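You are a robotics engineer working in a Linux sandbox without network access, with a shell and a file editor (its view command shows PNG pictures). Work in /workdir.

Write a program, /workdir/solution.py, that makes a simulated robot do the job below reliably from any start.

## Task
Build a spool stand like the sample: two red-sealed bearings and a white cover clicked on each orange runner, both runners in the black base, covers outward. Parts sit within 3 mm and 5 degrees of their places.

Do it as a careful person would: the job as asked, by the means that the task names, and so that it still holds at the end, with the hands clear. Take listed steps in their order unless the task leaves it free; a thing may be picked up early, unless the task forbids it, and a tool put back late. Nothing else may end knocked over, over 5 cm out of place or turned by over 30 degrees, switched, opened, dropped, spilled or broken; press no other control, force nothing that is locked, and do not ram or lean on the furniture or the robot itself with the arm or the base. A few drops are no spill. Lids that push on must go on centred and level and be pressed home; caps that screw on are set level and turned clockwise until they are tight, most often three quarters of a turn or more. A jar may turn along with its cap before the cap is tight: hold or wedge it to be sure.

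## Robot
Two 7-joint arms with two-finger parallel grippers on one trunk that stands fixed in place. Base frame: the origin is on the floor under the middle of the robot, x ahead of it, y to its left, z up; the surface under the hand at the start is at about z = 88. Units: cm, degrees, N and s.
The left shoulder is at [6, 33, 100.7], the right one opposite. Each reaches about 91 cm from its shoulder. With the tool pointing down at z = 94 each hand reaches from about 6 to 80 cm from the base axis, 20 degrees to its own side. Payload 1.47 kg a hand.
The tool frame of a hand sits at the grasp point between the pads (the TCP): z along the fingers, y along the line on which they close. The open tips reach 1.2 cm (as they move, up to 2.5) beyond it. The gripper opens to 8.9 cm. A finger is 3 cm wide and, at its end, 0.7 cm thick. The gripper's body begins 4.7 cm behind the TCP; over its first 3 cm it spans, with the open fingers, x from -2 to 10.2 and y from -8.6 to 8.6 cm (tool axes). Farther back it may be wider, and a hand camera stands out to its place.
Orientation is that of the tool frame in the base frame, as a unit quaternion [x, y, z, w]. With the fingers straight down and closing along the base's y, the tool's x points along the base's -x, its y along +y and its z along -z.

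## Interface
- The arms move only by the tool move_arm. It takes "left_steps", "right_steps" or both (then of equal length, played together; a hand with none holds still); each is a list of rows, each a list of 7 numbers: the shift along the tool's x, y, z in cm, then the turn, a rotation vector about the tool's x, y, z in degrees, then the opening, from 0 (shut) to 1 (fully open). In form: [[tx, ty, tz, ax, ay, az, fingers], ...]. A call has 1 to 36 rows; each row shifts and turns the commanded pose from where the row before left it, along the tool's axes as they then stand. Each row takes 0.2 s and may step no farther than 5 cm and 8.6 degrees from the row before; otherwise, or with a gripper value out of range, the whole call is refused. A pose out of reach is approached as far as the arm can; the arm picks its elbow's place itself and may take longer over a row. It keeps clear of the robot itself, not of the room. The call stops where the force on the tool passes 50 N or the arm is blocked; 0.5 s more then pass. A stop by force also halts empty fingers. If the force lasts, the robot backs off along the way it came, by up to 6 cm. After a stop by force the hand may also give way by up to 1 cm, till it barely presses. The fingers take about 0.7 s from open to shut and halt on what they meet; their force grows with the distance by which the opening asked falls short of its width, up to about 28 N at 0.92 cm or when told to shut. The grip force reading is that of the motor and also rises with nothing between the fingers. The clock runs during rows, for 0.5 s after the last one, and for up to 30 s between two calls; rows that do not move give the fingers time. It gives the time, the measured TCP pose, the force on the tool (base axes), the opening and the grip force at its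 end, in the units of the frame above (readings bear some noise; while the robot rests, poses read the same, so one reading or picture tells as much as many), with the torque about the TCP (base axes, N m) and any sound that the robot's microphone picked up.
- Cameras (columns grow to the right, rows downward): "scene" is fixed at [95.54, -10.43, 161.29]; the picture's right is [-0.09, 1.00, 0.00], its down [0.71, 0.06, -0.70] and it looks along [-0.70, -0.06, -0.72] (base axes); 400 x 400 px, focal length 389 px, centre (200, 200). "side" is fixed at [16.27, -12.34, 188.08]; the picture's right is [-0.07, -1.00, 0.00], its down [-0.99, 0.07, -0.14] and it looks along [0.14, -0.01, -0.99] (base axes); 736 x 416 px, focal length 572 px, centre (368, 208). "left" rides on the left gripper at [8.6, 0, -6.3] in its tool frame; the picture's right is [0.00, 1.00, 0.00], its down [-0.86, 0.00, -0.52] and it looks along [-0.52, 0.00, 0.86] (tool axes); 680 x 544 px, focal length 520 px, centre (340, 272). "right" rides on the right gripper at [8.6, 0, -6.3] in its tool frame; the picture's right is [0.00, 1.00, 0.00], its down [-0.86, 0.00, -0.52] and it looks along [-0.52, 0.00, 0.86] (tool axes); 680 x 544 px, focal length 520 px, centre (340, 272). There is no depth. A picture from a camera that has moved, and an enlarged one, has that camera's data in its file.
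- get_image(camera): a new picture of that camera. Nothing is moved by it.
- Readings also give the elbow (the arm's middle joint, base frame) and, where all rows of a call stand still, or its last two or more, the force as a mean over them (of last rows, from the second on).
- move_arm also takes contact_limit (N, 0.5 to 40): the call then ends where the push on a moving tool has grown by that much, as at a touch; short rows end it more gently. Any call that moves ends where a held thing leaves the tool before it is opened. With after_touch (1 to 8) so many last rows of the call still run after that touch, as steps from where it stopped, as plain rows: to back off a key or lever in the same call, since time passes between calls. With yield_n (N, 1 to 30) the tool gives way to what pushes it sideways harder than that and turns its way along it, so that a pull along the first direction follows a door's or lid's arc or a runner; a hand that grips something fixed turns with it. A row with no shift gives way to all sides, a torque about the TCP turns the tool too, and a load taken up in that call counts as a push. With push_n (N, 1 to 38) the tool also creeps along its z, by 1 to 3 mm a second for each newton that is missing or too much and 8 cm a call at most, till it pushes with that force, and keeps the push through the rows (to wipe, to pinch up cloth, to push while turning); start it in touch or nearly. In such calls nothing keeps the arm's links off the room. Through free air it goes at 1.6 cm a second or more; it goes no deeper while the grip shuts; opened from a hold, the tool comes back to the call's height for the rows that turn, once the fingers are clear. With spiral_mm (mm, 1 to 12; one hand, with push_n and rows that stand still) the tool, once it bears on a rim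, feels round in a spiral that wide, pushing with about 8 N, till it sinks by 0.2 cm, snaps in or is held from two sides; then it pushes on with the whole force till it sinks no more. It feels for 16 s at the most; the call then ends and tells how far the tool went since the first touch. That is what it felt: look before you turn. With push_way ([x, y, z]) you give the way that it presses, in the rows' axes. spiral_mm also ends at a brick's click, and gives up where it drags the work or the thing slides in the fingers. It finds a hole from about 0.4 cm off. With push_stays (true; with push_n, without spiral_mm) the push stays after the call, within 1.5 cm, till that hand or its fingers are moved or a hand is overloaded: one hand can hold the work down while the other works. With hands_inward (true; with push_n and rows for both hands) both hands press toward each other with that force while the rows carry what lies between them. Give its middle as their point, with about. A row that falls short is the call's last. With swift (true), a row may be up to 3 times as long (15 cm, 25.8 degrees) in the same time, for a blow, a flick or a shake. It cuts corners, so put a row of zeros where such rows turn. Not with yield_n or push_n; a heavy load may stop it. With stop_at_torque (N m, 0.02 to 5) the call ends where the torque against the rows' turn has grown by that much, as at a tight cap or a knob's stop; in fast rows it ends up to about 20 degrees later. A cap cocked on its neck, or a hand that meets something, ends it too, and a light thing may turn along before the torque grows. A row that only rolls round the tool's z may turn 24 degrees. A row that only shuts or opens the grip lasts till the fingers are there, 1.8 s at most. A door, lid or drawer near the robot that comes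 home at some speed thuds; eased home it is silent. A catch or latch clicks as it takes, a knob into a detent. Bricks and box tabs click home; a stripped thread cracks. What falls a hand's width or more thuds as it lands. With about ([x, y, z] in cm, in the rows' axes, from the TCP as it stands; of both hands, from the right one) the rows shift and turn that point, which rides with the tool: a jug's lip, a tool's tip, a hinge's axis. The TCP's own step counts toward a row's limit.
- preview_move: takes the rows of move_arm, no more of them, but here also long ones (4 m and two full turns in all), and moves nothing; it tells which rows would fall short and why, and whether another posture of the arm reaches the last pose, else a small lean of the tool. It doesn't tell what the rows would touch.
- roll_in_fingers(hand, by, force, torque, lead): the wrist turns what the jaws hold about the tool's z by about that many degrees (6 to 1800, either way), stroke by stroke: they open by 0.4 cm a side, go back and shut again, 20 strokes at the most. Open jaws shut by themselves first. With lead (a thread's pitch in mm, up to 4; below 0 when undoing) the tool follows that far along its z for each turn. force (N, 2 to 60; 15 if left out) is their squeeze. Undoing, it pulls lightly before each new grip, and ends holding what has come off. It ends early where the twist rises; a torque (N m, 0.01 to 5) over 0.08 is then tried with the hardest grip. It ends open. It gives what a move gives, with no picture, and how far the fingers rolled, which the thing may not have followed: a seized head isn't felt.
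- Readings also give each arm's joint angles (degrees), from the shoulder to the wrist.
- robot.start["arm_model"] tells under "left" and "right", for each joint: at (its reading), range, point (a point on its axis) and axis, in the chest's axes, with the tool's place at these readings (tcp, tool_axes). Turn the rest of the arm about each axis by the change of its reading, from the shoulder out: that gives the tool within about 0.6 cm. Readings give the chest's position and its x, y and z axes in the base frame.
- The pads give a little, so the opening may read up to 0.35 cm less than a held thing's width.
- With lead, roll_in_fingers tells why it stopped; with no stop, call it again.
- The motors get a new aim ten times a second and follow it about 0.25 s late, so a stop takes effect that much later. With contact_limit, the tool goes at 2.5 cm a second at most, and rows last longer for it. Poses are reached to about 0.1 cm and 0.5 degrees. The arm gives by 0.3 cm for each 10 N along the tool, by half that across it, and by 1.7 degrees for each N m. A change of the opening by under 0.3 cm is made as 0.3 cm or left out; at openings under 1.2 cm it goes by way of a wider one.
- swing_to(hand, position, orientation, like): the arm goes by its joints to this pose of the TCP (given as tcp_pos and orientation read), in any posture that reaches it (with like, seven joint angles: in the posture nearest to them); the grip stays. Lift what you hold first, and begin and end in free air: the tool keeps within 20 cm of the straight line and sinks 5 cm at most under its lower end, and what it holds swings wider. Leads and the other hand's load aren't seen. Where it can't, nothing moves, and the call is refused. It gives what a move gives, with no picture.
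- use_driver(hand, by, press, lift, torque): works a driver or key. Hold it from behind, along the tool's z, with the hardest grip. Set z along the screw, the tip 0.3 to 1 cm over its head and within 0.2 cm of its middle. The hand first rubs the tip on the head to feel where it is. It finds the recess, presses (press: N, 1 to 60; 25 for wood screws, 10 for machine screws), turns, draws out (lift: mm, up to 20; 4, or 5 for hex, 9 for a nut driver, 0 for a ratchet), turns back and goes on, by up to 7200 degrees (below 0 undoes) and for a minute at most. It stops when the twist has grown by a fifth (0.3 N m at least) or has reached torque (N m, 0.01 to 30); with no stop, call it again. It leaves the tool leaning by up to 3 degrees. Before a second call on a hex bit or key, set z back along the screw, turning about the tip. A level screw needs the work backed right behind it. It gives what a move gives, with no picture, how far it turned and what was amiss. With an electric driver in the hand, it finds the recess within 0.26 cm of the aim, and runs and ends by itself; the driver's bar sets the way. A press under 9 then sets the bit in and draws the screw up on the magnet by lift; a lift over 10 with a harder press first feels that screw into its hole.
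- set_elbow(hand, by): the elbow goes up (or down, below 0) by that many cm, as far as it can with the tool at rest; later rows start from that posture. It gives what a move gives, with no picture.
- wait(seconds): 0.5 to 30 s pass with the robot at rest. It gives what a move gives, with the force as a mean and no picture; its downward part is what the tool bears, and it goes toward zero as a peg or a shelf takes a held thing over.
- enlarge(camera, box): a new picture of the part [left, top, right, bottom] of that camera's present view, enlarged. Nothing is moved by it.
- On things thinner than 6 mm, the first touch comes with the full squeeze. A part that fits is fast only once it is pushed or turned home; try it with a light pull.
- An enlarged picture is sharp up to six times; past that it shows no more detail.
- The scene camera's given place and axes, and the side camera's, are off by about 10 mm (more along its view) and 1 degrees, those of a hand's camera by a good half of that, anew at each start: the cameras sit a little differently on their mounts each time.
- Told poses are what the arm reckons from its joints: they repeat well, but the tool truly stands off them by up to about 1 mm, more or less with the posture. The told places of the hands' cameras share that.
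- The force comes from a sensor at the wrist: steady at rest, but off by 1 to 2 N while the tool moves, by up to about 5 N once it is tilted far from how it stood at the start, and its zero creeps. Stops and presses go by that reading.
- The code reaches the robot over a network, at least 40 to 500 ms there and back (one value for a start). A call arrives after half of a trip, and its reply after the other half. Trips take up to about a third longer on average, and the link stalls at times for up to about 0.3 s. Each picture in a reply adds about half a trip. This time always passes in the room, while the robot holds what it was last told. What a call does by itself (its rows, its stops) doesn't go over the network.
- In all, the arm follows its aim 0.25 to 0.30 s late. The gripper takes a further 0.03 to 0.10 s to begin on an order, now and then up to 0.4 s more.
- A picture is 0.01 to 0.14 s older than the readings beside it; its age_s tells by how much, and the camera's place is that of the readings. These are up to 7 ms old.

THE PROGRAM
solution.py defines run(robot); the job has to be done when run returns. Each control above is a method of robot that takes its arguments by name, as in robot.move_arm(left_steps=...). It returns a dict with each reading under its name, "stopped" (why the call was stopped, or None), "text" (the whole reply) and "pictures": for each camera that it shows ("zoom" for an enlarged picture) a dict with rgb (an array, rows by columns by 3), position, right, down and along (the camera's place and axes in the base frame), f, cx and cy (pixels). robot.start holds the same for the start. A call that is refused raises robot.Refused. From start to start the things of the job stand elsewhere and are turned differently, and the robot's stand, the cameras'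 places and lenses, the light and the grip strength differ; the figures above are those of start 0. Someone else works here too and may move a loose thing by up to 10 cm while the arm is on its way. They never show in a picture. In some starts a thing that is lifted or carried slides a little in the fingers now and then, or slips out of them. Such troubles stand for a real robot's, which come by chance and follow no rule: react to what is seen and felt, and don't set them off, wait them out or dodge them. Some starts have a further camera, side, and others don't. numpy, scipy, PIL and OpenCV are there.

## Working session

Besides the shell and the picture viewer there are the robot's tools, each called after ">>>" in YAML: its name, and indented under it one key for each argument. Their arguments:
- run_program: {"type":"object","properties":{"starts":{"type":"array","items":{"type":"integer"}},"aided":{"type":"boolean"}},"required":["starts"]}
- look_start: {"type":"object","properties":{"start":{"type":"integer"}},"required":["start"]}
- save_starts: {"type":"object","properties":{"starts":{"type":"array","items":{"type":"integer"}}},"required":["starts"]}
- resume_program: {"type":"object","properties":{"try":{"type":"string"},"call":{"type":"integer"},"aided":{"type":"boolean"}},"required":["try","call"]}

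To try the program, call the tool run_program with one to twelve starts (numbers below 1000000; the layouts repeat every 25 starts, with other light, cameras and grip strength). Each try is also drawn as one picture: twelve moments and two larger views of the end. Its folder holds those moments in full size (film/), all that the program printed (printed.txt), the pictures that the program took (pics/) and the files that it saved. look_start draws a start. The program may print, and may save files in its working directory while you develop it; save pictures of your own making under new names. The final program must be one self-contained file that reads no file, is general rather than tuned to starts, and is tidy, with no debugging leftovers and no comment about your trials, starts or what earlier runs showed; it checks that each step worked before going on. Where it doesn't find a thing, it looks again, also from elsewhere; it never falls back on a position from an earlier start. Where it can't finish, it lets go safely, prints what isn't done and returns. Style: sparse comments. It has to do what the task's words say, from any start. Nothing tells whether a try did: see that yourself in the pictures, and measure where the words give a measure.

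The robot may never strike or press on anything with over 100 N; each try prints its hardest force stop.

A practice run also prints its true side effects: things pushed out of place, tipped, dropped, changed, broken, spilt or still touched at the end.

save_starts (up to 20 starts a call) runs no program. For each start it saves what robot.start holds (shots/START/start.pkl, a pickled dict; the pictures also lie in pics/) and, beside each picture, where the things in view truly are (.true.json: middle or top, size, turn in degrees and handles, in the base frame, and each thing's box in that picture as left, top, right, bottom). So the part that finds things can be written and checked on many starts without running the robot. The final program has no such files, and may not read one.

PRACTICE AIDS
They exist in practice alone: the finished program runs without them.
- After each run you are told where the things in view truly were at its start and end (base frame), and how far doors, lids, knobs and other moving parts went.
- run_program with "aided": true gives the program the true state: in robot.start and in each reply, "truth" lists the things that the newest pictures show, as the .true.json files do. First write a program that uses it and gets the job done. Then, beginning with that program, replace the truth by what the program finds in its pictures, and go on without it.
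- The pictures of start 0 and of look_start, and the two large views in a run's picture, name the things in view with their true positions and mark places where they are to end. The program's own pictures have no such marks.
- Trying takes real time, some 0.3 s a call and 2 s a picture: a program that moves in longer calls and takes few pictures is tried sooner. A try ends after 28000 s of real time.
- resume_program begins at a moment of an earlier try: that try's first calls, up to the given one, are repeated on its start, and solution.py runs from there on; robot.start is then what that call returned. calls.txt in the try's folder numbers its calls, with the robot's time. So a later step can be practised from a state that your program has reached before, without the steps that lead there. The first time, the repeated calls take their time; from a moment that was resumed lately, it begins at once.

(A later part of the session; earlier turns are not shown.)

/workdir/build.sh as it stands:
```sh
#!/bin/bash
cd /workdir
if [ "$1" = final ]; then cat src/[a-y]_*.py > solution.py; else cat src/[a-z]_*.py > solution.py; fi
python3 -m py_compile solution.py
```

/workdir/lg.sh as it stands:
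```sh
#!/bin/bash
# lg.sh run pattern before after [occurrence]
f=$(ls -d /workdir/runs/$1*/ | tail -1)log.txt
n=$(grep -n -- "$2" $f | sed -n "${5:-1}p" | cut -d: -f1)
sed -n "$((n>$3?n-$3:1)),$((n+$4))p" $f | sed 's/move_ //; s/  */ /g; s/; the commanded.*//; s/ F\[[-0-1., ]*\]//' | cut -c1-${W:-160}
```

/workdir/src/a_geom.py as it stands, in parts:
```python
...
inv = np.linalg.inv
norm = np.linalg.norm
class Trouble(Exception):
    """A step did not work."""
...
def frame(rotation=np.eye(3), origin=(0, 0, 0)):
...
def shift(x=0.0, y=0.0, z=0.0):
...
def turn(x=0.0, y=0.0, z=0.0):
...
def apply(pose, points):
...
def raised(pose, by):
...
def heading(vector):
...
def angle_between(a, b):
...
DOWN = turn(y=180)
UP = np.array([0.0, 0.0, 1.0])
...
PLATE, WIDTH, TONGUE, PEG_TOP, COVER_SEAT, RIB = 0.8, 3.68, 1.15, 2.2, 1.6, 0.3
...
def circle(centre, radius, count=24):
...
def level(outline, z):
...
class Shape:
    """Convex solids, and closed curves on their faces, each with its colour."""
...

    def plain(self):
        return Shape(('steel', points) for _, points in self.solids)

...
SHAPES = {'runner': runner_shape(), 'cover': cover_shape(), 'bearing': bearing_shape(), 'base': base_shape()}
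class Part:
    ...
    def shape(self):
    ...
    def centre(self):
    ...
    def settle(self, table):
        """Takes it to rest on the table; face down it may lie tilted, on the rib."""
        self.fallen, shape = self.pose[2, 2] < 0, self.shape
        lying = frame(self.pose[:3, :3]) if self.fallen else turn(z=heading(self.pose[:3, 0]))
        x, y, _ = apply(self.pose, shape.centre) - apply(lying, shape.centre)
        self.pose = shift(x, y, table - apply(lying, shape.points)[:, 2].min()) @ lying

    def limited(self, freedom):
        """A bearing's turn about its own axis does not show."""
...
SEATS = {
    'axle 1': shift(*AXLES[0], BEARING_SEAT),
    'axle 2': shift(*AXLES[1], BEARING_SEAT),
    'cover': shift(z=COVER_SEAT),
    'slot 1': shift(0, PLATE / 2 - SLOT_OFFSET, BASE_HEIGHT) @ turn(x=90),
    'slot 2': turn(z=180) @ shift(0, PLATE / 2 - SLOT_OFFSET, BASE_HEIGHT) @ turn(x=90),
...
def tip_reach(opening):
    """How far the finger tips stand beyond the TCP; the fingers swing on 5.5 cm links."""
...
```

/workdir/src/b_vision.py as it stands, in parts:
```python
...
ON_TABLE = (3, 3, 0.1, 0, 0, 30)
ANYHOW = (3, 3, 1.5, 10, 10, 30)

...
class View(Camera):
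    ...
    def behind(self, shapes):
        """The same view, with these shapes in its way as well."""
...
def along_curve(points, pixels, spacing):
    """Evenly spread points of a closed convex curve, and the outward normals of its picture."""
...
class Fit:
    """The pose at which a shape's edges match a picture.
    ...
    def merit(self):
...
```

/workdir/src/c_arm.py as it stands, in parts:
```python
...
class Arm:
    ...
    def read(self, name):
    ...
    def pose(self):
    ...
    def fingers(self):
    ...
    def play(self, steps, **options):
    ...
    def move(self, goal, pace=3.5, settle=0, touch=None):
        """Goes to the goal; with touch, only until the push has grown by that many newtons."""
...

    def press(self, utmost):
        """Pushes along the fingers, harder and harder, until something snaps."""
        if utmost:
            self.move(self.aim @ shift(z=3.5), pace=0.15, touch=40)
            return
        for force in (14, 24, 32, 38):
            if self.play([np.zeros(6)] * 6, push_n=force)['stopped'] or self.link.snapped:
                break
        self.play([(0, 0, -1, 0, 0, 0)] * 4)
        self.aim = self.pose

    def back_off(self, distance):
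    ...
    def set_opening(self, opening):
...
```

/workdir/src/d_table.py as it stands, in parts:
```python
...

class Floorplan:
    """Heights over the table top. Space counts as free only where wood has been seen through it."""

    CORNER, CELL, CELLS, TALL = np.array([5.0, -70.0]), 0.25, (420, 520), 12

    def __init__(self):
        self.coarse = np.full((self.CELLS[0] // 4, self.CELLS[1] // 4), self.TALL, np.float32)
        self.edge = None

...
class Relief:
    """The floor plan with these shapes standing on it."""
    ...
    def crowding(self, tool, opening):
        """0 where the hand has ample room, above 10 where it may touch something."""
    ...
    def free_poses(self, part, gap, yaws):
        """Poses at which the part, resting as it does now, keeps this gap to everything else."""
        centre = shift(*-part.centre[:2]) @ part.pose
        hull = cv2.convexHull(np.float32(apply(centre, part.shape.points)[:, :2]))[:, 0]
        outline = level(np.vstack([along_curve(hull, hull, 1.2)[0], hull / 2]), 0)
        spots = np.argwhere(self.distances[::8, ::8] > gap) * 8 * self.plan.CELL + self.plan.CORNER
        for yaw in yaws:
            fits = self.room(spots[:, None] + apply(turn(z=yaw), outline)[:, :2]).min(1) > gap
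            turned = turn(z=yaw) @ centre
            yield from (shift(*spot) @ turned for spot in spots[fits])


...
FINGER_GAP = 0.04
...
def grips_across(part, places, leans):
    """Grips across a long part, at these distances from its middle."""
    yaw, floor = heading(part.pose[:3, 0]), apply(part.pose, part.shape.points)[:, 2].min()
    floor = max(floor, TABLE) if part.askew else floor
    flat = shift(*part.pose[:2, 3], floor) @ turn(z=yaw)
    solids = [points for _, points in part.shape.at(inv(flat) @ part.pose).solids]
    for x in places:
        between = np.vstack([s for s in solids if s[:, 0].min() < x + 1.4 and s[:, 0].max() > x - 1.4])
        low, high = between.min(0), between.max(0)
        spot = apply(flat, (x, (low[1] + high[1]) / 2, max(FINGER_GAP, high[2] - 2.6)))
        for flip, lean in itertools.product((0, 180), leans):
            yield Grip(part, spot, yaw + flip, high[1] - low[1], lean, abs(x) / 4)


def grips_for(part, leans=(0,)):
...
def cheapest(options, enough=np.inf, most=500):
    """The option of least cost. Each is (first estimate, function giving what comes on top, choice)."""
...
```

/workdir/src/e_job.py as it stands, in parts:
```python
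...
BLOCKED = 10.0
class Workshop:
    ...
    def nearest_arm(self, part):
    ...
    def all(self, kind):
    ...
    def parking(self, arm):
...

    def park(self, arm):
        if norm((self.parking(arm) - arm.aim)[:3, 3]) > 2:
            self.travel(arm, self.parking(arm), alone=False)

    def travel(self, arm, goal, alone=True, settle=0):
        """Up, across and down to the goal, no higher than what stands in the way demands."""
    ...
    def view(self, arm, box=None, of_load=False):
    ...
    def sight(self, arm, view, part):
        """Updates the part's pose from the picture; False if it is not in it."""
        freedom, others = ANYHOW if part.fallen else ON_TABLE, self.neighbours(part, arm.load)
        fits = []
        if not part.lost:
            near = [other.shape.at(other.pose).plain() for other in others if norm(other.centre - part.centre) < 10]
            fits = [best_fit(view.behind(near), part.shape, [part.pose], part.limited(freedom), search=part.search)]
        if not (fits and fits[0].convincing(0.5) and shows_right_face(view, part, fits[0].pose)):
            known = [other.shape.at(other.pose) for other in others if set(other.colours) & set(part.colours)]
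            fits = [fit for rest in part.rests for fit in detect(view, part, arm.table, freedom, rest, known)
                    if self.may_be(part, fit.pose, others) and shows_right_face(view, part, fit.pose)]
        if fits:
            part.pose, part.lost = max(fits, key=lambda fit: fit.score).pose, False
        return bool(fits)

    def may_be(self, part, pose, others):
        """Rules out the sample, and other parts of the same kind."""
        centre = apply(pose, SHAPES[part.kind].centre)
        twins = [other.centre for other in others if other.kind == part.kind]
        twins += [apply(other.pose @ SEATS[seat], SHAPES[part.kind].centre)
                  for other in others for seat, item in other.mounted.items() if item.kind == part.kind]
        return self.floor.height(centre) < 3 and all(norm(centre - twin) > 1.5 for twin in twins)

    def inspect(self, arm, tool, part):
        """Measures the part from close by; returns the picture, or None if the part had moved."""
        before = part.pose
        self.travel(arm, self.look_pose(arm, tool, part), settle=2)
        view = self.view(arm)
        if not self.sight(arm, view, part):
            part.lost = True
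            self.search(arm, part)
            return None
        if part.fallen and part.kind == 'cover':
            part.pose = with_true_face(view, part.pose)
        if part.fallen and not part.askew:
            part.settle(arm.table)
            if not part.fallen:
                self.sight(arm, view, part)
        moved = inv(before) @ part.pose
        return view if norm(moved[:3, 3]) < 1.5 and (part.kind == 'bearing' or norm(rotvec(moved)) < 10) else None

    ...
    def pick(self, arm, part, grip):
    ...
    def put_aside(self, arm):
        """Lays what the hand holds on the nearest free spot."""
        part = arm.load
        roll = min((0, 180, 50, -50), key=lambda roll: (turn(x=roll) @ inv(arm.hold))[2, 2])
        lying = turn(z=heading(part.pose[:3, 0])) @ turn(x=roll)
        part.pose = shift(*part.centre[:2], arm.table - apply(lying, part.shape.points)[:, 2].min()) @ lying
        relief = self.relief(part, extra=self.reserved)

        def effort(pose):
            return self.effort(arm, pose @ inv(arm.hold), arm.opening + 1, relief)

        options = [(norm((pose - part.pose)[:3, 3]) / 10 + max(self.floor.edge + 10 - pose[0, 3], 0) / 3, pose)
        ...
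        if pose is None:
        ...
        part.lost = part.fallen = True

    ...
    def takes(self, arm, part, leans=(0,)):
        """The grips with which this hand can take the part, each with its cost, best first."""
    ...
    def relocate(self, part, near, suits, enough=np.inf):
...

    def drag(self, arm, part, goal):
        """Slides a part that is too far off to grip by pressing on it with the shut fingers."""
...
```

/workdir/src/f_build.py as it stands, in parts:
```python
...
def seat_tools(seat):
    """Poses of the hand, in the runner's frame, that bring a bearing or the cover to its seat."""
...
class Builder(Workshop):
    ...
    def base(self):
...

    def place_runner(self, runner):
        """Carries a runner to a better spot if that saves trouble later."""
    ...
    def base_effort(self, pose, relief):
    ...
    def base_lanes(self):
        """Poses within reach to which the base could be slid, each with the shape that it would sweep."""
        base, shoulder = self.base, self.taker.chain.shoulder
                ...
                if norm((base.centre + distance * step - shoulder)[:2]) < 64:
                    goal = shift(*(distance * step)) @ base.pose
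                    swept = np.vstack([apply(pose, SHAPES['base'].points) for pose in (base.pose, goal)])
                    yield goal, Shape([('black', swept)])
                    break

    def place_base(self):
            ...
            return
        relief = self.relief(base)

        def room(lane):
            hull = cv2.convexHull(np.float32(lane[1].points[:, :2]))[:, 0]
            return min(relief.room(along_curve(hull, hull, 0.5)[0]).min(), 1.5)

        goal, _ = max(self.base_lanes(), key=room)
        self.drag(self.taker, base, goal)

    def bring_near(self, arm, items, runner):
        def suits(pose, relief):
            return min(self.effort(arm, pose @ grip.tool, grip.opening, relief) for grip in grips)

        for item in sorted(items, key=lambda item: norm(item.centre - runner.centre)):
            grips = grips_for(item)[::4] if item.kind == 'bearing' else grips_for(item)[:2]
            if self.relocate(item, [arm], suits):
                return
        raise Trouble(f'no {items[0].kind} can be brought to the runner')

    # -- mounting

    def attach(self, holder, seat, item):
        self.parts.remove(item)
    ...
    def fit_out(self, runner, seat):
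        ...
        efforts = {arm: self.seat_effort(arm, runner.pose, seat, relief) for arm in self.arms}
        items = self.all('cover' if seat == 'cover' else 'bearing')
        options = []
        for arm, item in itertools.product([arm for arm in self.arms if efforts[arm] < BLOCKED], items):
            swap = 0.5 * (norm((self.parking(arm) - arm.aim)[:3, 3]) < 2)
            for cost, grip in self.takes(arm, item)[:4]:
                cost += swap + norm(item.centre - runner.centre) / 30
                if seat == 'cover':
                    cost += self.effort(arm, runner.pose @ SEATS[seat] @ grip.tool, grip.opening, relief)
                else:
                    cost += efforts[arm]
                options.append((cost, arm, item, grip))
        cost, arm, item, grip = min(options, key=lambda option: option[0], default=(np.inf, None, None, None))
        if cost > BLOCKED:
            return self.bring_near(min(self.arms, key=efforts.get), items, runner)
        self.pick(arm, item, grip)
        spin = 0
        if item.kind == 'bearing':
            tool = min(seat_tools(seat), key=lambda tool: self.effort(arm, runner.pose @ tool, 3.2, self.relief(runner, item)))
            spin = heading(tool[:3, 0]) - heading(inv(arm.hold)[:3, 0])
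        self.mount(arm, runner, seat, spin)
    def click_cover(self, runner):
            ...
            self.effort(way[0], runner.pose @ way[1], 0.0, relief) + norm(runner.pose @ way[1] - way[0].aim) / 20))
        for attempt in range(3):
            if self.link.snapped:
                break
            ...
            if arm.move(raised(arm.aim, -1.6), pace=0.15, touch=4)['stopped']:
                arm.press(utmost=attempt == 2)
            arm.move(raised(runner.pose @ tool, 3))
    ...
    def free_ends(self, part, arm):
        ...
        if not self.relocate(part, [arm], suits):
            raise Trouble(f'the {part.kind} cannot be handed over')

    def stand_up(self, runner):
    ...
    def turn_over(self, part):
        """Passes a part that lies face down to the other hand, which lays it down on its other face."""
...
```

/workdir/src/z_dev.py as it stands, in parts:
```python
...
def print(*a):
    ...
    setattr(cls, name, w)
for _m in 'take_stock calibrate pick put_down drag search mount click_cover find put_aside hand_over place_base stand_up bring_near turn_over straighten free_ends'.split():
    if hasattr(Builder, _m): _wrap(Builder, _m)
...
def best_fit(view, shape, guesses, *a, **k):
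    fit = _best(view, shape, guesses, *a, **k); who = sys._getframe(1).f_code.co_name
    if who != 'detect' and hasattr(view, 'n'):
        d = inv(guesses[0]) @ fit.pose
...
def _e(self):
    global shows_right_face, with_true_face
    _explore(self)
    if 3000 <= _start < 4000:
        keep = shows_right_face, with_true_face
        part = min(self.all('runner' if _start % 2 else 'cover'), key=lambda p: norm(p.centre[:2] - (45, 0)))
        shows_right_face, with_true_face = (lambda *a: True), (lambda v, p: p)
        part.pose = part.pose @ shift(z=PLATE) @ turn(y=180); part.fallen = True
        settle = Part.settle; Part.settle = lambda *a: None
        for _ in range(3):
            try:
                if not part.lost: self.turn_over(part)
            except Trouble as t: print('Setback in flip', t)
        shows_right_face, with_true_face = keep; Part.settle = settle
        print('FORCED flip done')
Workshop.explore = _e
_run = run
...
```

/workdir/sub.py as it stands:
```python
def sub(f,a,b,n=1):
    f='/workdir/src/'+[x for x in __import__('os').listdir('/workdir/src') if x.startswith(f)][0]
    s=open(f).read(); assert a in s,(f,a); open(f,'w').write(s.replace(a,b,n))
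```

```bash
cd /workdir && grep -n "force on the tool" runs/019_*/log.txt | sed 's/  */ /g; s/ j7.*e[-0-9]*,[0-9]*//' | cut -c1-130; cat > st.sh <<'E'
#!/bin/bash
# st.sh run from to : steps only
grep -n "Setback\|FORCED\|^> " /workdir/runs/$1/log.txt | cut -c1-${W:-95} | sed -n "$2,$3p"
E
chmod +x st.sh; echo 1021; ./st.sh 019_start1021 36 72; echo 3003;  ./st.sh 019_start3003 6 70
```

```text
runs/019_start1021/log.txt:199: #163 303.7 move_ r (52.51,6.49,93.13 y-10.8 t179.1) F[-0.1, -0.4, 1.0] w0.0 24 stopped in row 3 (r
runs/019_start1021/log.txt:336: #268 457.6 move_ r (53.90,-6.43,93.15 y39.6 t179.2) F[0.0, 0.6, 0.7] w0.0 24 stopped in row 3 (rig
runs/019_start3001/log.txt:347: #277 490.2 move_ r (52.18,-7.92,93.12 y2.2 t179.3) F[-0.7, 0.3, 1.1] w0.0 24 stopped in row 4 (rig
runs/019_start3002/log.txt:371: #293 505.2 move_ l (46.67,12.77,93.12 y-109.7 t178.9) F[-0.2, 0.2, 1.2] w0.0 24 stopped in row 5 (
runs/019_start3003/log.txt:170: #136 285.1 move_ r (55.54,-1.41,93.15 y-0.0 t179.7) F[-0.3, 0.2, 1.3] w0.0 14 stopped in row 4 (ri
runs/019_start3004/log.txt:230: #190 392.8 move_ r (37.20,5.29,93.15 y69.3 t179.0) F[-0.3, 0.3, 0.6] w0.0 24 stopped in row 4 (rig
runs/019_start3004/log.txt:343: #276 542.0 move_ r (48.10,6.76,93.15 y123.7 t179.5) F[-0.3, -0.1, 1.1] w0.0 24 stopped in row 3 (r
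runs/019_start3005/log.txt:168: #134 269.2 move_ r (57.31,-0.34,93.09 y-5.7 t179.0) F[-0.9, 0.1, 1.5] w0.0 24 stopped in row 6 (ri
runs/019_start3006/log.txt:325: #261 527.8 move_ r (46.12,10.28,93.22 y73.7 t179.8) F[0.4, -0.1, 0.9] w0.0 14 stopped in row 6 (ri
1021
241:> search R bearing(52.80,-12.66,88.00 y1.6 t0.0)
246:> pick R bearing(53.91,-18.58,88.06 y-0.0 t0.0) grip(w2.20 lean0 x0.0)
254:> mount R runner(52.19,-5.03,88.00 y-139.9 t0.0) axle 1 
271:> pick R bearing(68.67,-14.62,88.00 y0.0 t0.0) grip(w2.20 lean0 x0.0)
279:> mount R runner(52.19,-4.93,88.06 y-140.3 t0.0) axle 2 
299:> pick R cover(65.66,-22.39,88.00 y169.7 t0.0) grip(w3.68 lean0 x-0.0)
308:> mount R runner(52.26,-4.90,88.09 y-140.2 t0.0) cover 
327:> click_cover runner(52.29,-4.89,88.19 y-140.2 t0.0)
341:> stand_up runner(52.51,-4.78,88.09 y-140.1 t0.0)
342:> place_base
343:> drag R base(81.27,-5.92,88.00 y103.6 t0.0) (65.28,-11.67,88.00 y103.6 t0.0)
350:> search R base(65.28,-11.67,87.97 y103.6 t0.0)
353:> stand_up runner(52.51,-4.78,88.09 y-140.1 t0.0)
354:> pick L runner(52.51,-4.78,88.09 y-140.1 t0.0) grip(w4.05 lean0 x-4.2)
366:> hand_over L R (54.00,-8.00,95.50 y180.0 t45.0) (0.70,3.60,1.35 y180.0 t90.0) 
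387:> mount R base(66.44,-10.67,87.88 y106.0 t0.0) slot 2
389:FORCED fastened runner(58.94,-10.54,97.97 y-74.2 t89.8)
392:Setback: a runner slipped out of the right hand.
393:> find runner(57.90,-10.85,88.00 y-74.2 t0.0)
395:> search R runner(57.90,-10.85,88.00 y-74.2 t0.0)
399:> stand_up runner(54.63,6.13,88.02 y79.2 t0.0)
400:> pick L runner(54.63,6.13,88.02 y79.2 t0.0) grip(w4.05 lean0 x-4.2)
412:> hand_over L R (54.00,0.00,95.50 y180.0 t45.0) (0.70,3.60,1.35 y180.0 t90.0) 
430:> mount R base(66.44,-10.67,87.88 y106.0 t0.0) slot 2
464:> stand_up runner(55.38,-12.21,90.52 y-80.2 t173.8)
465:> place_base
466:> pick R base(68.27,-5.52,87.98 y105.6 t0.0) grip(w8.00 lean0 x0.0)
474:Setback: the right hand missed a base.
476:> find base(68.22,-5.51,88.03 y105.6 t0.0)
477:> search R base(68.22,-5.51,88.03 y105.6 t0.0)
480:> stand_up runner(55.38,-12.21,90.52 y-80.2 t173.8)
481:> place_base
482:> pick R base(68.28,-5.39,87.95 y104.9 t0.0) grip(w8.00 lean0 x-0.0)
489:Setback: the right hand missed a base.
491:> find base(68.38,-5.39,88.00 y104.8 t0.0)
492:> search R base(68.38,-5.39,88.00 y104.8 t0.0)
495:> stand_up runner(55.38,-12.21,90.52 y-80.2 t173.8)
3003
45:> turn_over runner(55.22,0.48,88.80 y-0.4 t180.0)
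46:> free_ends runner(55.22,0.48,88.80 y-0.4 t180.0) R
53:Setback in flip the runner cannot be handed over
54:> turn_over runner(55.12,0.57,88.95 y-0.7 t178.0)
55:> free_ends runner(55.12,0.57,88.95 y-0.7 t178.0) R
62:Setback in flip the runner cannot be handed over
63:> turn_over runner(55.12,0.57,88.91 y-0.5 t178.0)
64:> free_ends runner(55.12,0.57,88.91 y-0.5 t178.0) R
71:Setback in flip the runner cannot be handed over
72:FORCED flip done
73:> turn_over runner(55.12,0.59,88.91 y-0.4 t178.2)
74:> free_ends runner(55.12,0.59,88.91 y-0.4 t178.2) R
81:Setback: the runner cannot be handed over.
82:> pick R bearing(49.19,-11.98,88.00 y0.0 t0.0) grip(w2.20 lean0 x0.0)
90:> mount R runner(55.13,0.57,88.17 y179.3 t3.2) axle 1 
108:> pick R bearing(53.17,13.22,88.00 y0.0 t0.0) grip(w2.20 lean0 x0.0)
116:> mount R runner(55.26,0.65,88.10 y179.7 t0.0) axle 2 
134:> pick R cover(61.05,-22.47,88.00 y-89.8 t0.0) grip(w3.68 lean0 x-0.0)
143:> mount R runner(55.27,0.66,88.09 y-179.7 t0.0) cover 
162:> click_cover runner(55.44,0.64,88.22 y-179.8 t0.0)
175:> pick L runner(64.38,10.47,88.00 y-108.5 t0.0) grip(w4.83 lean0 x-0.0)
187:> put_down L (52.16,8.95,88.00 y-138.5 t0.0)
197:> pick R bearing(56.03,-27.55,88.00 y0.0 t0.0) grip(w2.20 lean0 x0.0)
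206:> mount R runner(52.16,8.95,88.00 y-138.5 t0.0) axle 1 
223:> bring_near R  runner(52.13,9.15,88.06 y-137.3 t0.0)
224:> pick R bearing(76.55,-20.03,88.00 y0.0 t0.0) grip(w2.20 lean12 x0.2)
232:> put_down R (65.00,-20.00,88.00 y0.0 t0.0)
243:> pick R bearing(65.00,-20.00,88.00 y0.0 t0.0) grip(w2.20 lean0 x0.0)
251:> mount R runner(52.13,9.15,88.06 y-137.3 t0.0) axle 2 
269:> bring_near R  runner(52.17,9.11,88.03 y-137.0 t0.0)
270:> pick R cover(72.44,-27.35,88.00 y-1.7 t0.0) grip(w3.68 lean0 x-0.0)
279:> put_down R (64.95,-25.84,88.00 y-1.7 t0.0)
289:> bring_near R  runner(52.17,9.11,88.03 y-137.0 t0.0)
290:> pick R cover(64.95,-25.84,88.00 y-1.7 t0.0) grip(w3.68 lean0 x0.0)
299:> put_down R (64.95,-25.84,88.00 y-1.7 t0.0)
309:> bring_near R  runner(52.17,9.11,88.03 y-137.0 t0.0)
310:> pick R cover(64.95,-25.84,88.00 y-1.7 t0.0) grip(w3.68 lean0 x0.0)
319:> put_down R (64.95,-25.84,88.00 y-1.7 t0.0)
329:> bring_near R  runner(52.17,9.11,88.03 y-137.0 t0.0)
330:> pick R cover(64.95,-25.84,88.00 y-1.7 t0.0) grip(w3.68 lean0 x0.0)
339:> put_down R (64.95,-25.84,88.00 y-1.7 t0.0)
349:> bring_near R  runner(52.17,9.11,88.03 y-137.0 t0.0)
350:> pick R cover(64.95,-25.84,88.00 y-1.7 t0.0) grip(w3.68 lean0 x0.0)
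359:> put_down R (64.95,-25.84,88.00 y-1.7 t0.0)
369:> bring_near R  runner(52.17,9.11,88.03 y-137.0 t0.0)
370:> pick R cover(64.95,-25.84,88.00 y-1.7 t0.0) grip(w3.68 lean0 x0.0)
379:> put_down R (64.95,-25.84,88.00 y-1.7 t0.0)
389:> bring_near R  runner(52.17,9.11,88.03 y-137.0 t0.0)
390:> pick R cover(64.95,-25.84,88.00 y-1.7 t0.0) grip(w3.68 lean0 x0.0)
399:> put_down R (64.95,-25.84,88.00 y-1.7 t0.0)
409:> bring_near R  runner(52.17,9.11,88.03 y-137.0 t0.0)
410:> pick R cover(64.95,-25.84,88.00 y-1.7 t0.0) grip(w3.68 lean0 x0.0)
419:> put_down R (64.95,-25.84,88.00 y-1.7 t0.0)
429:> bring_near R  runner(52.17,9.11,88.03 y-137.0 t0.0)
430:> pick R cover(64.95,-25.84,88.00 y-1.7 t0.0) grip(w3.68 lean0 x0.0)
439:> put_down R (64.95,-25.84,88.00 y-1.7 t0.0)
449:> bring_near R  runner(52.17,9.11,88.03 y-137.0 t0.0)
450:> pick R cover(64.95,-25.84,88.00 y-1.7 t0.0) grip(w3.68 lean0 x0.0)
459:> put_down R (64.95,-25.84,88.00 y-1.7 t0.0)
469:> bring_near R  runner(52.17,9.11,88.03 y-137.0 t0.0)
470:> pick R cover(64.95,-25.84,88.00 y-1.7 t0.0) grip(w3.68 lean0 x0.0)
479:> put_down R (64.95,-25.84,88.00 y-1.7 t0.0)
489:> bring_near R  runner(52.17,9.11,88.03 y-137.0 t0.0)
490:> pick R cover(64.95,-25.84,88.00 y-1.7 t0.0) grip(w3.68 lean0 x0.0)
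499:> put_down R (64.95,-25.84,88.00 y-1.7 t0.0)
```

```bash
cd /workdir; grep -h "snap" runs/0{12,13,14,15,16,18,19}*/log.txt | sed 's/  */ /g; s/.*F\[/F[/; s/ j7.*e[-0-9]*,[0-9]*//; s/stopped in row.*/STOP/; s/F\[[^]]*\]//; s/{.*//; s/w[0-9.]*//' | sort | uniq -c; W=130 ./lg.sh 019_start1021 "^> mount R base" 0 34 2
```

```text
      1   
      9   14 
      2   14 STOP
      4   14 TOUCH 
     33   24 
      8   24 STOP
      2   28 
      1   28 STOP
      8   28 TOUCH 
     36   32 
      2   32 STOP
      1   8 TOUCH 
> mount R base(66.44,-10.67,87.88 y106.0 t0.0) slot 2
 #342 625.2 r (57.88,-11.63,101.69 y105.9 t180.0) F[-0.4, 0.0, -0.2] w2.73 j7=-79 e-30,127 
 fit#343 sight (66.89,-11.07,87.54 y106.1 t0.0) d[-0.51 -0.32 -0.34][0. 0. 0.04] s0.60 n351
 fit#344 <genexpr> (58.88,-10.53,98.04 y-74.3 t89.9) d[-0.08 -0.05 0.08][-0.08 -0.24 -0.58] s0.85 n175
 fit#344 <genexpr> (58.88,-10.53,98.04 y-74.3 t89.9) d[-0.08 -0.05 0.08][-0.08 -0.25 -0.58] s0.86 n174
 #345 628.3 r (64.96,-12.34,94.72 y106.4 t179.3) F[-0.4, -0.1, -0.3] w2.73 j7=-80 e-30,122 
 fit#346 <genexpr> (65.97,-11.30,91.06 y-73.8 t89.8) d[ 0.02 -0. 0. ][-0.06 0.01 0.15] s0.82 n167
 fit#346 <genexpr> (65.97,-11.30,91.06 y-73.8 t89.8) d[ 0.02 -0. 0. ][-0.06 0.01 0.15] s0.82 n167
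 #347 630.1 r (65.00,-12.34,94.43 y106.5 t179.4) F[-0.5, -0.5, 3.4] w2.73 j7=-80 e-30,122 
 #348 631.5 r (65.00,-12.34,94.42 y106.5 t179.2) F[-1.2, -0.1, 8.4] w2.73 j7=-80 e-30,123 
 #349 632.8 r (65.01,-12.34,94.42 y106.5 t179.2) F[-1.2, 0.1, 8.3] w2.73 j7=-80 e-30,123 
 #350 634.6 r (64.98,-12.38,94.44 y106.6 t179.2) F[-0.3, 0.1, 0.9] w2.73 j7=-80 e-30,123 8 TOUCH 
 gap 1.743
 #351 635.7 r (64.93,-12.43,96.89 y106.1 t179.3) F[-0.3, 0.1, -0.2] w2.73 j7=-80 e-29,123 
 #352 637.5 r (58.23,-11.94,101.17 y106.1 t179.6) F[-0.2, 0.0, -0.2] w2.73 j7=-79 e-30,127 
 fit#353 sight (66.89,-11.07,87.54 y106.1 t0.0) d[-0. 0. 0.][0. 0. 0.] s0.00 n0
 #354 639.6 r (59.52,-6.16,101.68 y105.6 t179.4) F[-0.4, -0.2, -0.2] w2.73 j7=-72 e-28,125 
 fit#355 sight (68.10,-5.38,87.96 y105.3 t0.0) d[0.01 0.05 0. ][ 0. 0. -0.11] s0.97 n562
 fit#356 <genexpr> (60.57,-5.14,97.98 y-74.7 t90.1) d[ 0.02 -0.04 -0. ][ 0.03 -0.09 -0.25] s0.83 n170
 fit#356 <genexpr> (60.57,-5.14,97.98 y-74.7 t90.1) d[ 0.02 -0.04 -0. ][ 0.03 -0.09 -0.25] s0.83 n170
 #357 642.6 r (66.10,-6.67,95.18 y105.5 t179.4) F[-0.4, -0.5, -0.6] w2.73 j7=-75 e-27,119 
 fit#358 <genexpr> (67.13,-5.59,91.53 y-74.8 t90.1) d[-0.07 0.04 0.01][-0.01 0.02 0. ] s0.85 n173
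 fit#358 <genexpr> (67.13,-5.59,91.53 y-74.8 t90.1) d[-0.07 0.04 0.01][-0.01 0.02 0. ] s0.85 n172
 #359 644.5 r (66.23,-6.68,94.50 y105.5 t179.3) F[-0.5, -0.2, -0.3] w2.73 j7=-75 e-26,119 
 #360 645.8 r (66.23,-6.67,94.51 y105.5 t179.3) F[-0.5, -0.1, -0.3] w2.73 j7=-75 e-26,119 
 #361 647.2 r (66.11,-6.72,94.45 y106.0 t179.4) F[-0.2, -0.3, -0.2] w2.73 j7=-75 e-27,119 
 #362 650.5 r (66.16,-6.67,93.26 y105.6 t179.5) F[-1.7, -0.5, 7.8] w2.73 j7=-75 e-27,119 8 
 gap 0.144
 #363 653.4 r (66.23,-6.69,93.27 y105.6 t179.3) F[-0.2, 0.2, 1.5] w2.67 j7=-75 e-27,119 14 TOUCH 
 #364 654.5 r (66.09,-6.72,93.19 y105.6 t179.1) F[-0.4, -0.3, 0.8] w3.41 j7=-74 e-27,119 
 #365 655.6 r (66.15,-6.74,97.65 y105.6 t179.1) F[-0.6, -0.2, 0.8] w3.41 j7=-75 e-26,119 
 #366 657.2 r (65.41,-7.18,101.69 y105.6 t179.2) F[-0.2, -0.2, 0.5] w3.41 j7=-76 e-26,120 
 fit#367 sight (68.27,-5.52,87.98 y105.6 t0.0) d[-0.18 -0.13 0.02][0. 0. 0.23] s0.68 n489
 sits slot 2 True s0.98 n291 d[-0.15 0.2 0.06]1.0
> stand_up runner(55.38,-12.21,90.52 y-80.2 t173.8)grep: runs/012*/log.txt: No such file or directory
```

```bash
cd /workdir/runs/019_start1021 && python3 ../../mont.py ../../v/m.png 3 0.7 fit0343.jpg fit0355.jpg fit0367.jpg; cd ../..; grep -h "sight" runs/01[589]*/log.txt | awk '{for(i=1;i<=NF;i++) if($i ~ /^s[01]\./){s=substr($i,2)+0; if(s>=0.5) h[int(s*10)]++}} END{for(k in h) print k,h[k]}' | sort -n; grep "sight" runs/01[589]*/log.txt | grep " s0\.5" | sed 's/runs.//; s/.log.txt: *fit//; s/  */ /g' | cut -c1-130 | head -30
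```

```text
5 2
6 15
7 58
8 203
9 737
10 258
019_start3009#261 sight (43.73,11.69,88.46 y-77.0 t3.9) d[-0.04 0.02 0.01][-0.02 0.02 -0.43] s0.56 n140
019_start3009#332 sight (44.20,12.42,87.99 y101.7 t8.9) d[-0.06 -0.05 -0.18][-8.11 -2.82 -1.1 ] s0.59 n300
```

View /workdir/v/m.png

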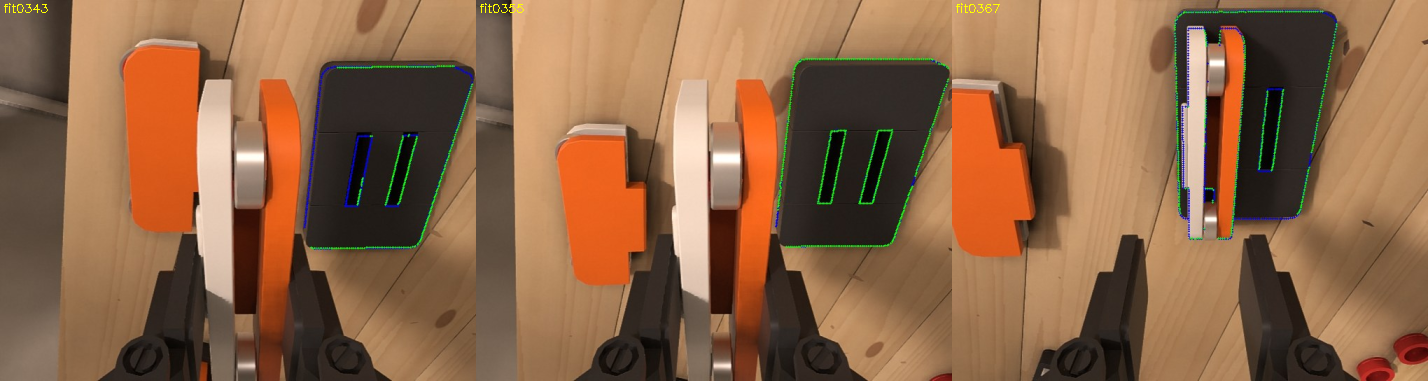

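```bash
cd /workdir && cp -r src src_bak019 && python3 - <<'E'
from sub import sub
# outline helper
sub('d','''class Floorplan:''','''def footprint(points, spacing):
    """Points along the outline that these points have from above."""
    hull = cv2.convexHull(np.float32(points[:, :2]))[:, 0]
    return along_curve(hull, hull, spacing)[0]


class Floorplan:''')
sub('d','''        hull = cv2.convexHull(np.float32(apply(centre, part.shape.points)[:, :2]))[:, 0]
        outline = level(np.vstack([along_curve(hull, hull, 1.2)[0], hull / 2]), 0)
''','''        outline = footprint(apply(centre, part.shape.points), 1.2)
        outline = level(np.vstack([outline, outline / 2]), 0)
''')
sub('f','''        relief = self.relief(base)

        def room(lane):
            hull = cv2.convexHull(np.float32(lane[1].points[:, :2]))[:, 0]
            return min(relief.room(along_curve(hull, hull, 0.5)[0]).min(), 1.5)

        goal, _ = max(self.base_lanes(), key=room)
        self.drag(self.taker, base, goal)
''','''        if self.base_effort(base.pose, Relief(self.floor, [])) < np.inf:
            return self.slide_free(base)
        relief = self.relief(base)
        way, _ = max(self.base_lanes(), key=lambda lane: min(relief.room(footprint(lane[1].points, 0.5)).min(), 1.5))
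        self.drag(self.taker, base, way)
''')
sub('f','''        """Poses within reach to which the base could be slid, each with the shape that it would sweep."""''','''        """Ways along which the base could be slid into reach, each with the shape that it would sweep."""''')
sub('f','''                    goal = shift(*(distance * step)) @ base.pose
                    swept = np.vstack([apply(pose, SHAPES['base'].points) for pose in (base.pose, goal)])
                    yield goal, Shape([('black', swept)])
''','''                    points = apply(base.pose, SHAPES['base'].points)
                    yield distance * step, Shape([('black', np.vstack([points, points + distance * step]))])
''')
# base grip height
sub('d',"max(FINGER_GAP, high[2] - 2.6)))","max(FINGER_GAP, high[2] - depth)))")
sub('d',"""    for x in places:
        between""","""    depth = 5.2 if part.kind == 'base' else 2.6
    for x in places:
        between""")
# drag / slide
s=open('src/e_job.py').read()
i=s.index("    def drag(self, arm, part, goal):")
s=s[:i]+'''    def drag(self, arm, part, way):
        """Slides a part along the table by pressing on it with the shut fingers."""
        relief = self.relief(part)
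        top = np.r_[part.centre[:2], apply(part.pose, part.shape.points)[:, 2].max()]
        outward = heading(top - arm.chain.shoulder)
        tips = [shift(*(top + 0.4 * way / norm(way))) @ turn(z=yaw) @ DOWN for yaw in range(0, 360, 15)]
        tips += [shift(*top) @ turn(z=outward + 180) @ DOWN @ turn(y=lean) @ shift(x=1.5) for lean in range(15, 56, 5)]

        def effort(tool):
            return sum(self.effort(arm, pose, 0.0, relief) for pose in (tool, shift(*way) @ tool))

        tools = [tip @ shift(z=-tip_reach(0)) for tip in tips]
        tool, _ = cheapest(((angle_between(tool[:3, 2], -UP) / 4, functools.partial(effort, tool), tool)
                            for tool in tools), 2 * BLOCKED)
        if tool is None or relief.crowding(tool, 0.0) > BLOCKED:
            raise Trouble(f'the {part.kind} is out of reach')
        arm.set_opening(0)
        local = inv(part.pose) @ tool
        if not self.inspect(arm, tool, part):
            raise Trouble(f'the {part.kind} has moved')
        tool = part.pose @ local
        self.travel(arm, raised(tool, 1.5))
        arm.move(raised(tool, -1.2), pace=0.15, touch=3)
        arm.move(raised(shift(*way), -0.25) @ arm.aim, pace=0.6)
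        arm.move(raised(arm.aim, 4))
        part.pose, part.lost = shift(*way) @ part.pose, True

    def slide_free(self, part):
        """Slides a part that is hemmed in to where it has more room."""
        arm, relief = self.nearest_arm(part), self.relief(part)
        outline = footprint(apply(part.pose, part.shape.points), 0.5)

        def cost(way):
            rooms = relief.room(outline + np.linspace((0, 0), way[:2], 12)[:, None])
            stretch = max(norm((part.centre + way - arm.chain.shoulder)[:2]) - 61, 0)
            return norm(way) / 10 + 30 * np.mean(rooms < 0.2) + max(3 - rooms[-1].min(), 0) + stretch / 4

        ways = level(np.vstack([circle((0, 0), distance, 12) for distance in (3, 6, 10)]), 0)
        self.drag(arm, part, min(ways, key=cost))


'''
open('src/e_job.py','w').write(s)
sub('f','''    def bring_near(self, arm, items, runner):
        def suits(pose, relief):
            return min(self.effort(arm, pose @ grip.tool, grip.opening, relief) for grip in grips)

        for item in sorted(items, key=lambda item: norm(item.centre - runner.centre)):
            grips = grips_for(item)[::4] if item.kind == 'bearing' else grips_for(item)[:2]
            if self.relocate(item, [arm], suits):
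                return
        raise Trouble(f'no {items[0].kind} can be brought to the runner')
''','''    def bring_near(self, arm, items, runner):
        """Carries one of the items to where this hand can take it for the runner."""
        def suits(pose, relief):
            return min((self.effort(arm, pose @ grip.tool, grip.opening, relief) for grip in grips), default=np.inf)

        items = sorted(items, key=lambda item: norm(item.centre - runner.centre))
        for item in items:
            grips = grips_for(item)[::4] if item.kind == 'bearing' else [
                grip for grip in grips_for(item)[:6] if self.cover_effort(arm, runner, grip) < BLOCKED]
            if self.relocate(item, [arm], suits):
                return
        self.slide_free(items[0])
''')
sub('f','''    def place_runner(self, runner):''','''    def cover_effort(self, arm, runner, grip):
        return self.effort(arm, runner.pose @ SEATS['cover'] @ grip.tool, grip.opening, self.relief(runner))

    def place_runner(self, runner):''')
sub('f','''        items = self.all('cover' if seat == 'cover' else 'bearing')
        options = []
        for arm, item in itertools.product([arm for arm in self.arms if efforts[arm] < BLOCKED], items):
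            swap = 0.5 * (norm((self.parking(arm) - arm.aim)[:3, 3]) < 2)
            for cost, grip in self.takes(arm, item)[:4]:
                cost += swap + norm(item.centre - runner.centre) / 30
                if seat == 'cover':
                    cost += self.effort(arm, runner.pose @ SEATS[seat] @ grip.tool, grip.opening, relief)
                else:
                    cost += efforts[arm]
                options.append((cost, arm, item, grip))
        cost, arm, item, grip = min(options, key=lambda option: option[0], default=(np.inf, None, None, None))
        if cost > BLOCKED:
            return self.bring_near(min(self.arms, key=efforts.get), items, runner)
        self.pick(arm, item, grip)
        spin = 0
        if item.kind == 'bearing':
            tool = min(seat_tools(seat), key=lambda tool: self.effort(arm, runner.pose @ tool, 3.2, self.relief(runner, item)))
''','''        able = [arm for arm in self.arms if efforts[arm] < BLOCKED]
        if not able:
            return self.slide_free(runner)
        items = self.all('cover' if seat == 'cover' else 'bearing')
        options = []
        for arm, item in itertools.product(able, items):
            way = 0.5 * self.parked(arm) + norm(item.centre - runner.centre) / 30
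            for cost, grip in self.takes(arm, item):
                seating = self.cover_effort(arm, runner, grip) if seat == 'cover' else efforts[arm]
                if seating < BLOCKED:
                    options.append((cost + way + seating, arm, item, grip))
        if not options:
            return self.bring_near(min(able, key=efforts.get), items, runner)
        _, arm, item, grip = min(options, key=lambda option: option[0])
        self.pick(arm, item, grip)
        spin, relief = 0, self.relief(runner, item)
        if item.kind == 'bearing':
            tool = min(seat_tools(seat), key=lambda tool: self.effort(arm, runner.pose @ tool, 3.2, relief))
''')
sub('e','''    def park(self, arm):
        if norm((self.parking(arm) - arm.aim)[:3, 3]) > 2:
''','''    def parked(self, arm):
        return norm((self.parking(arm) - arm.aim)[:3, 3]) < 2

    def park(self, arm):
        if not self.parked(arm):
''')
sub('f',"""            raise Trouble(f'the {part.kind} cannot be handed over')
""","""            self.slide_free(part)
""")
sub('f',"""            part.lost = True
            raise Trouble(f'a fallen {part.kind} cannot be gripped')
""","""            return self.slide_free(part)
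""")
# press
sub('c','''    def press(self, utmost):
        """Pushes along the fingers, harder and harder, until something snaps."""
        if utmost:
            self.move(self.aim @ shift(z=3.5), pace=0.15, touch=40)
            return
        for force in (14, 24, 32, 38):
            if self.play([np.zeros(6)] * 6, push_n=force)['stopped'] or self.link.snapped:
                break
        self.play([(0, 0, -1, 0, 0, 0)] * 4)
        self.aim = self.pose
''','''    def press(self, pace):
        """Pushes along the fingers, harder and harder, until something snaps."""
        start = self.aim
        for force in (18, 28, 40):
            self.move(start @ shift(z=3.0), pace, touch=force)
            if self.link.snapped:
                return
''')
sub('f',"""        for attempt in range(3):
            if self.link""","""        for pace in (0.15, 0.15, 0.3):
            if self.link""")
sub('f',"arm.press(utmost=attempt == 2)","arm.press(pace)")
# sight
sub('e','''            fits = [best_fit(view.behind(near), part.shape, [part.pose], part.limited(freedom), search=part.search)]
''','''            fits = [self.refit(view.behind(near), part, freedom, arm.table)]
''')
sub('e','''    def may_be(self, part, pose, others):''','''    def refit(self, view, part, freedom, table):
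        guess = part.pose if part.fallen else raised(part.pose, table - part.pose[2, 3])
        fit = best_fit(view, part.shape, [guess], part.limited(freedom), search=part.search)
        if fit.score < 0.8 and not part.fallen:
            flush = best_fit(view, part.shape, [guess], part.limited(freedom) * (1, 1, 0, 1, 1, 1), search=part.search)
            return max(fit, flush, key=Fit.merit)
        return fit

    def may_be(self, part, pose, others):''')
s=open('src/z_dev.py').read()
i=s.index("        keep = shows_right_face"); j=s.index("        print('FORCED flip done')")
s=s[:i]+'''        part = min(self.all('runner' if _start % 2 else 'cover'), key=lambda p: norm(p.centre[:2] - (45, 0)))
        aside = self.put_aside
        def mirrored(arm):
            arm.hold = arm.hold @ shift(z=PLATE) @ turn(y=180); aside(arm)
        self.put_aside = mirrored
        for _ in range(3):
            try:
                if not part.lost: self.turn_over(part)
            except Trouble as t: print('Setback in flip', t)
        del self.put_aside
'''+s[j:]
s=s.replace("    global shows_right_face, with_true_face\n","").replace("straighten free_ends'","straighten free_ends slide_free'")
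open('src/z_dev.py','w').write(s)
E
grep -n "def relief" -A3 src/e_job.py; ./st.sh 019_start3002 5 24;  ./st.sh 019_start3012 5 44
```

```text
31:    def relief(self, *without, extra=()):
32-        return Relief(self.floor, [p.shape.at(p.pose) for p in self.parts if p not in without] + list(extra))
33-
34-    # -- travelling
44:> take_stock
46:> turn_over cover(42.04,-5.61,88.80 y172.7 t180.0)
47:> pick R cover(42.04,-5.61,88.80 y172.7 t180.0) grip(w3.68 lean0 x-4.2)
56:> hand_over R L (46.00,-4.00,95.50 y180.0 t135.0) (0.70,4.85,0.40 y180.0 t90.0) 
74:> put_aside L
75:> put_down L (45.54,-5.46,88.02 y134.8 t50.0)
80:FORCED flip done
81:> find cover(45.54,-5.46,88.02 y134.8 t50.0)
83:> search R cover(45.54,-5.46,88.02 y134.8 t50.0)
88:> turn_over cover(46.03,-5.11,88.92 y-44.3 t173.2)
89:> pick L cover(46.03,-5.11,88.92 y-44.3 t173.2) grip(w3.75 lean0 x4.2)
99:> hand_over L R (46.00,-4.00,95.50 y0.0 t135.0) (-0.70,4.85,0.40 y0.0 t90.0) 
117:> put_aside R
118:> put_down R (45.76,-6.01,88.06 y89.6 t50.0)
123:> find cover(45.76,-6.01,88.06 y89.6 t50.0)
125:> search R cover(45.76,-6.01,88.06 y89.6 t50.0)
131:> straighten cover(46.01,-5.78,87.86 y90.9 t6.9)
132:> pick L cover(46.01,-5.78,87.86 y90.9 t6.9) grip(w3.73 lean0 x-0.2)
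143:> put_aside L
144:> put_down L (44.34,-4.74,88.02 y133.3 t0.0)
42:> take_stock
44:> turn_over cover(54.94,-14.01,88.80 y11.0 t180.0)
45:> pick L cover(54.94,-14.01,88.80 y11.0 t180.0) grip(w3.68 lean0 x-4.2)
55:> hand_over L R (54.00,0.00,95.50 y0.0 t135.0) (0.70,4.85,0.40 y0.0 t90.0) 
73:> put_aside R
74:> put_down R (55.00,-12.76,88.08 y0.3 t50.0)
79:FORCED flip done
80:> find cover(55.00,-12.76,88.08 y0.3 t50.0)
82:> search R cover(55.00,-12.76,88.08 y0.3 t50.0)
86:> turn_over cover(55.07,-13.38,88.87 y-177.8 t171.5)
87:> pick R cover(55.07,-13.38,88.87 y-177.8 t171.5) grip(w3.76 lean0 x4.2)
96:> hand_over R L (54.00,0.00,95.50 y180.0 t135.0) (-0.70,4.85,0.40 y180.0 t90.0) 
114:> put_aside L
115:> put_down L (59.54,18.54,88.04 y135.1 t50.0)
121:> find cover(59.54,18.54,88.04 y135.1 t50.0)
123:> search L cover(59.54,18.54,88.04 y135.1 t50.0)
128:> pick L bearing(51.08,-5.76,88.00 y0.0 t0.0) grip(w2.20 lean0 x0.0)
136:> mount L runner(52.47,9.82,88.00 y-75.4 t0.0) axle 1 
153:> pick L bearing(58.14,-6.64,88.00 y0.0 t0.0) grip(w2.20 lean0 x0.0)
161:Setback: the left hand missed a bearing.
163:> find bearing(58.11,-6.69,88.01 y0.0 t0.0)
165:> search R bearing(58.11,-6.69,88.01 y0.0 t0.0)
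168:> pick R bearing(56.85,2.30,88.07 y0.0 t0.0) grip(w2.20 lean0 x-0.0)
176:> mount R runner(52.58,9.78,88.07 y-76.0 t0.0) axle 2 
194:> pick L cover(60.12,18.99,88.02 y133.8 t0.0) grip(w3.68 lean0 x-0.0)
207:> mount L runner(52.50,9.95,88.04 y-76.4 t0.0) cover 
226:> click_cover runner(52.55,9.87,88.17 y-76.5 t0.0)
240:> pick L runner(63.11,5.67,88.00 y-116.3 t0.0) grip(w4.83 lean0 x0.0)
249:> put_down L (53.87,-1.44,88.00 y-116.3 t0.0)
259:> pick R bearing(64.07,-5.85,88.00 y0.0 t0.0) grip(w2.20 lean0 x0.0)
268:> mount R runner(53.87,-1.44,88.00 y-116.3 t0.0) axle 1 
285:> pick R bearing(70.54,-32.07,88.00 y0.0 t0.0) grip(w2.20 lean0 x0.0)
296:> mount R runner(53.89,-1.44,88.07 y-116.4 t0.0) axle 2 
315:> pick R cover(57.60,-29.27,88.00 y-114.0 t0.0) grip(w3.68 lean0 x-0.0)
324:Setback: a cover slipped out of the right hand.
326:> find cover(59.23,-29.98,88.00 y-113.8 t0.0)
328:> search R cover(59.23,-29.98,88.00 y-113.8 t0.0)
334:> straighten cover(58.04,-29.24,87.71 y-119.8 t13.4)
335:> pick R cover(58.04,-29.24,87.71 y-119.8 t13.4) grip(w3.77 lean0 x0.0)
340:Setback: a cover has moved.
```

```bash
cd /workdir && python3 - <<'E'
from sub import sub
sub('a','''        self.fallen, shape = self.pose[2, 2] < 0, self.shape
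        lying = frame(self.pose[:3, :3]) if self.fallen else turn(z=heading(self.pose[:3, 0]))
        x, y, _ = apply(self.pose, shape.centre) - apply(lying, shape.centre)
        self.pose = shift(x, y, table - apply(lying, shape.points)[:, 2].min()) @ lying
''','''        self.fallen = self.pose[2, 2] < 0
        self.pose = self.shape.laid(self.pose, table, None if self.fallen else 0)
''')
sub('a','''    def plain(self):''','''    def laid(self, pose, table, roll=0):
        """The pose set down on the table, with this roll about its length; with None, tilted as it is."""
        lying = frame(pose[:3, :3]) if roll is None else turn(z=heading(pose[:3, 0])) @ turn(x=roll)
        x, y, _ = apply(pose, self.centre) - apply(lying, self.centre)
        return shift(x, y, table - apply(lying, self.points)[:, 2].min()) @ lying

    def plain(self):''')
sub('e','''        lying = turn(z=heading(part.pose[:3, 0])) @ turn(x=roll)
        part.pose = shift(*part.centre[:2], arm.table - apply(lying, part.shape.points)[:, 2].min()) @ lying
''','''        part.pose = part.shape.laid(part.pose, arm.table, roll)
''')
s=open('src/e_job.py').read()
i=s.index("    def refit("); j=s.index("    def may_be(")
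s=s[:i]+'''    def refit(self, view, part, freedom, table):
        """In doubt the part is taken to lie flat on the table, unless another pose fits clearly better."""
        shape = part.shape
        fit = best_fit(view, shape, [part.pose], part.limited(freedom), search=part.search)
        if fit.pose[2, 2] < 0.9 or (fit.score > 0.8 and not part.fallen):
            return fit
        flat = best_fit(view, shape, [shape.laid(fit.pose, table)], part.limited(FLUSH), search=part.search)
        return flat if flat.merit() > (0.95 if part.fallen else 1) * fit.merit() else fit

'''+s[j:]
open('src/e_job.py','w').write(s)
sub('b',"ANYHOW = ","FLUSH = (3, 3, 0.02, 0, 0, 30)\nANYHOW = ")
E
sed -i "s/if who != 'detect' and/if who != 'detect' and/" src/z_dev.py; ./build.sh
```

```text
(no output)
```

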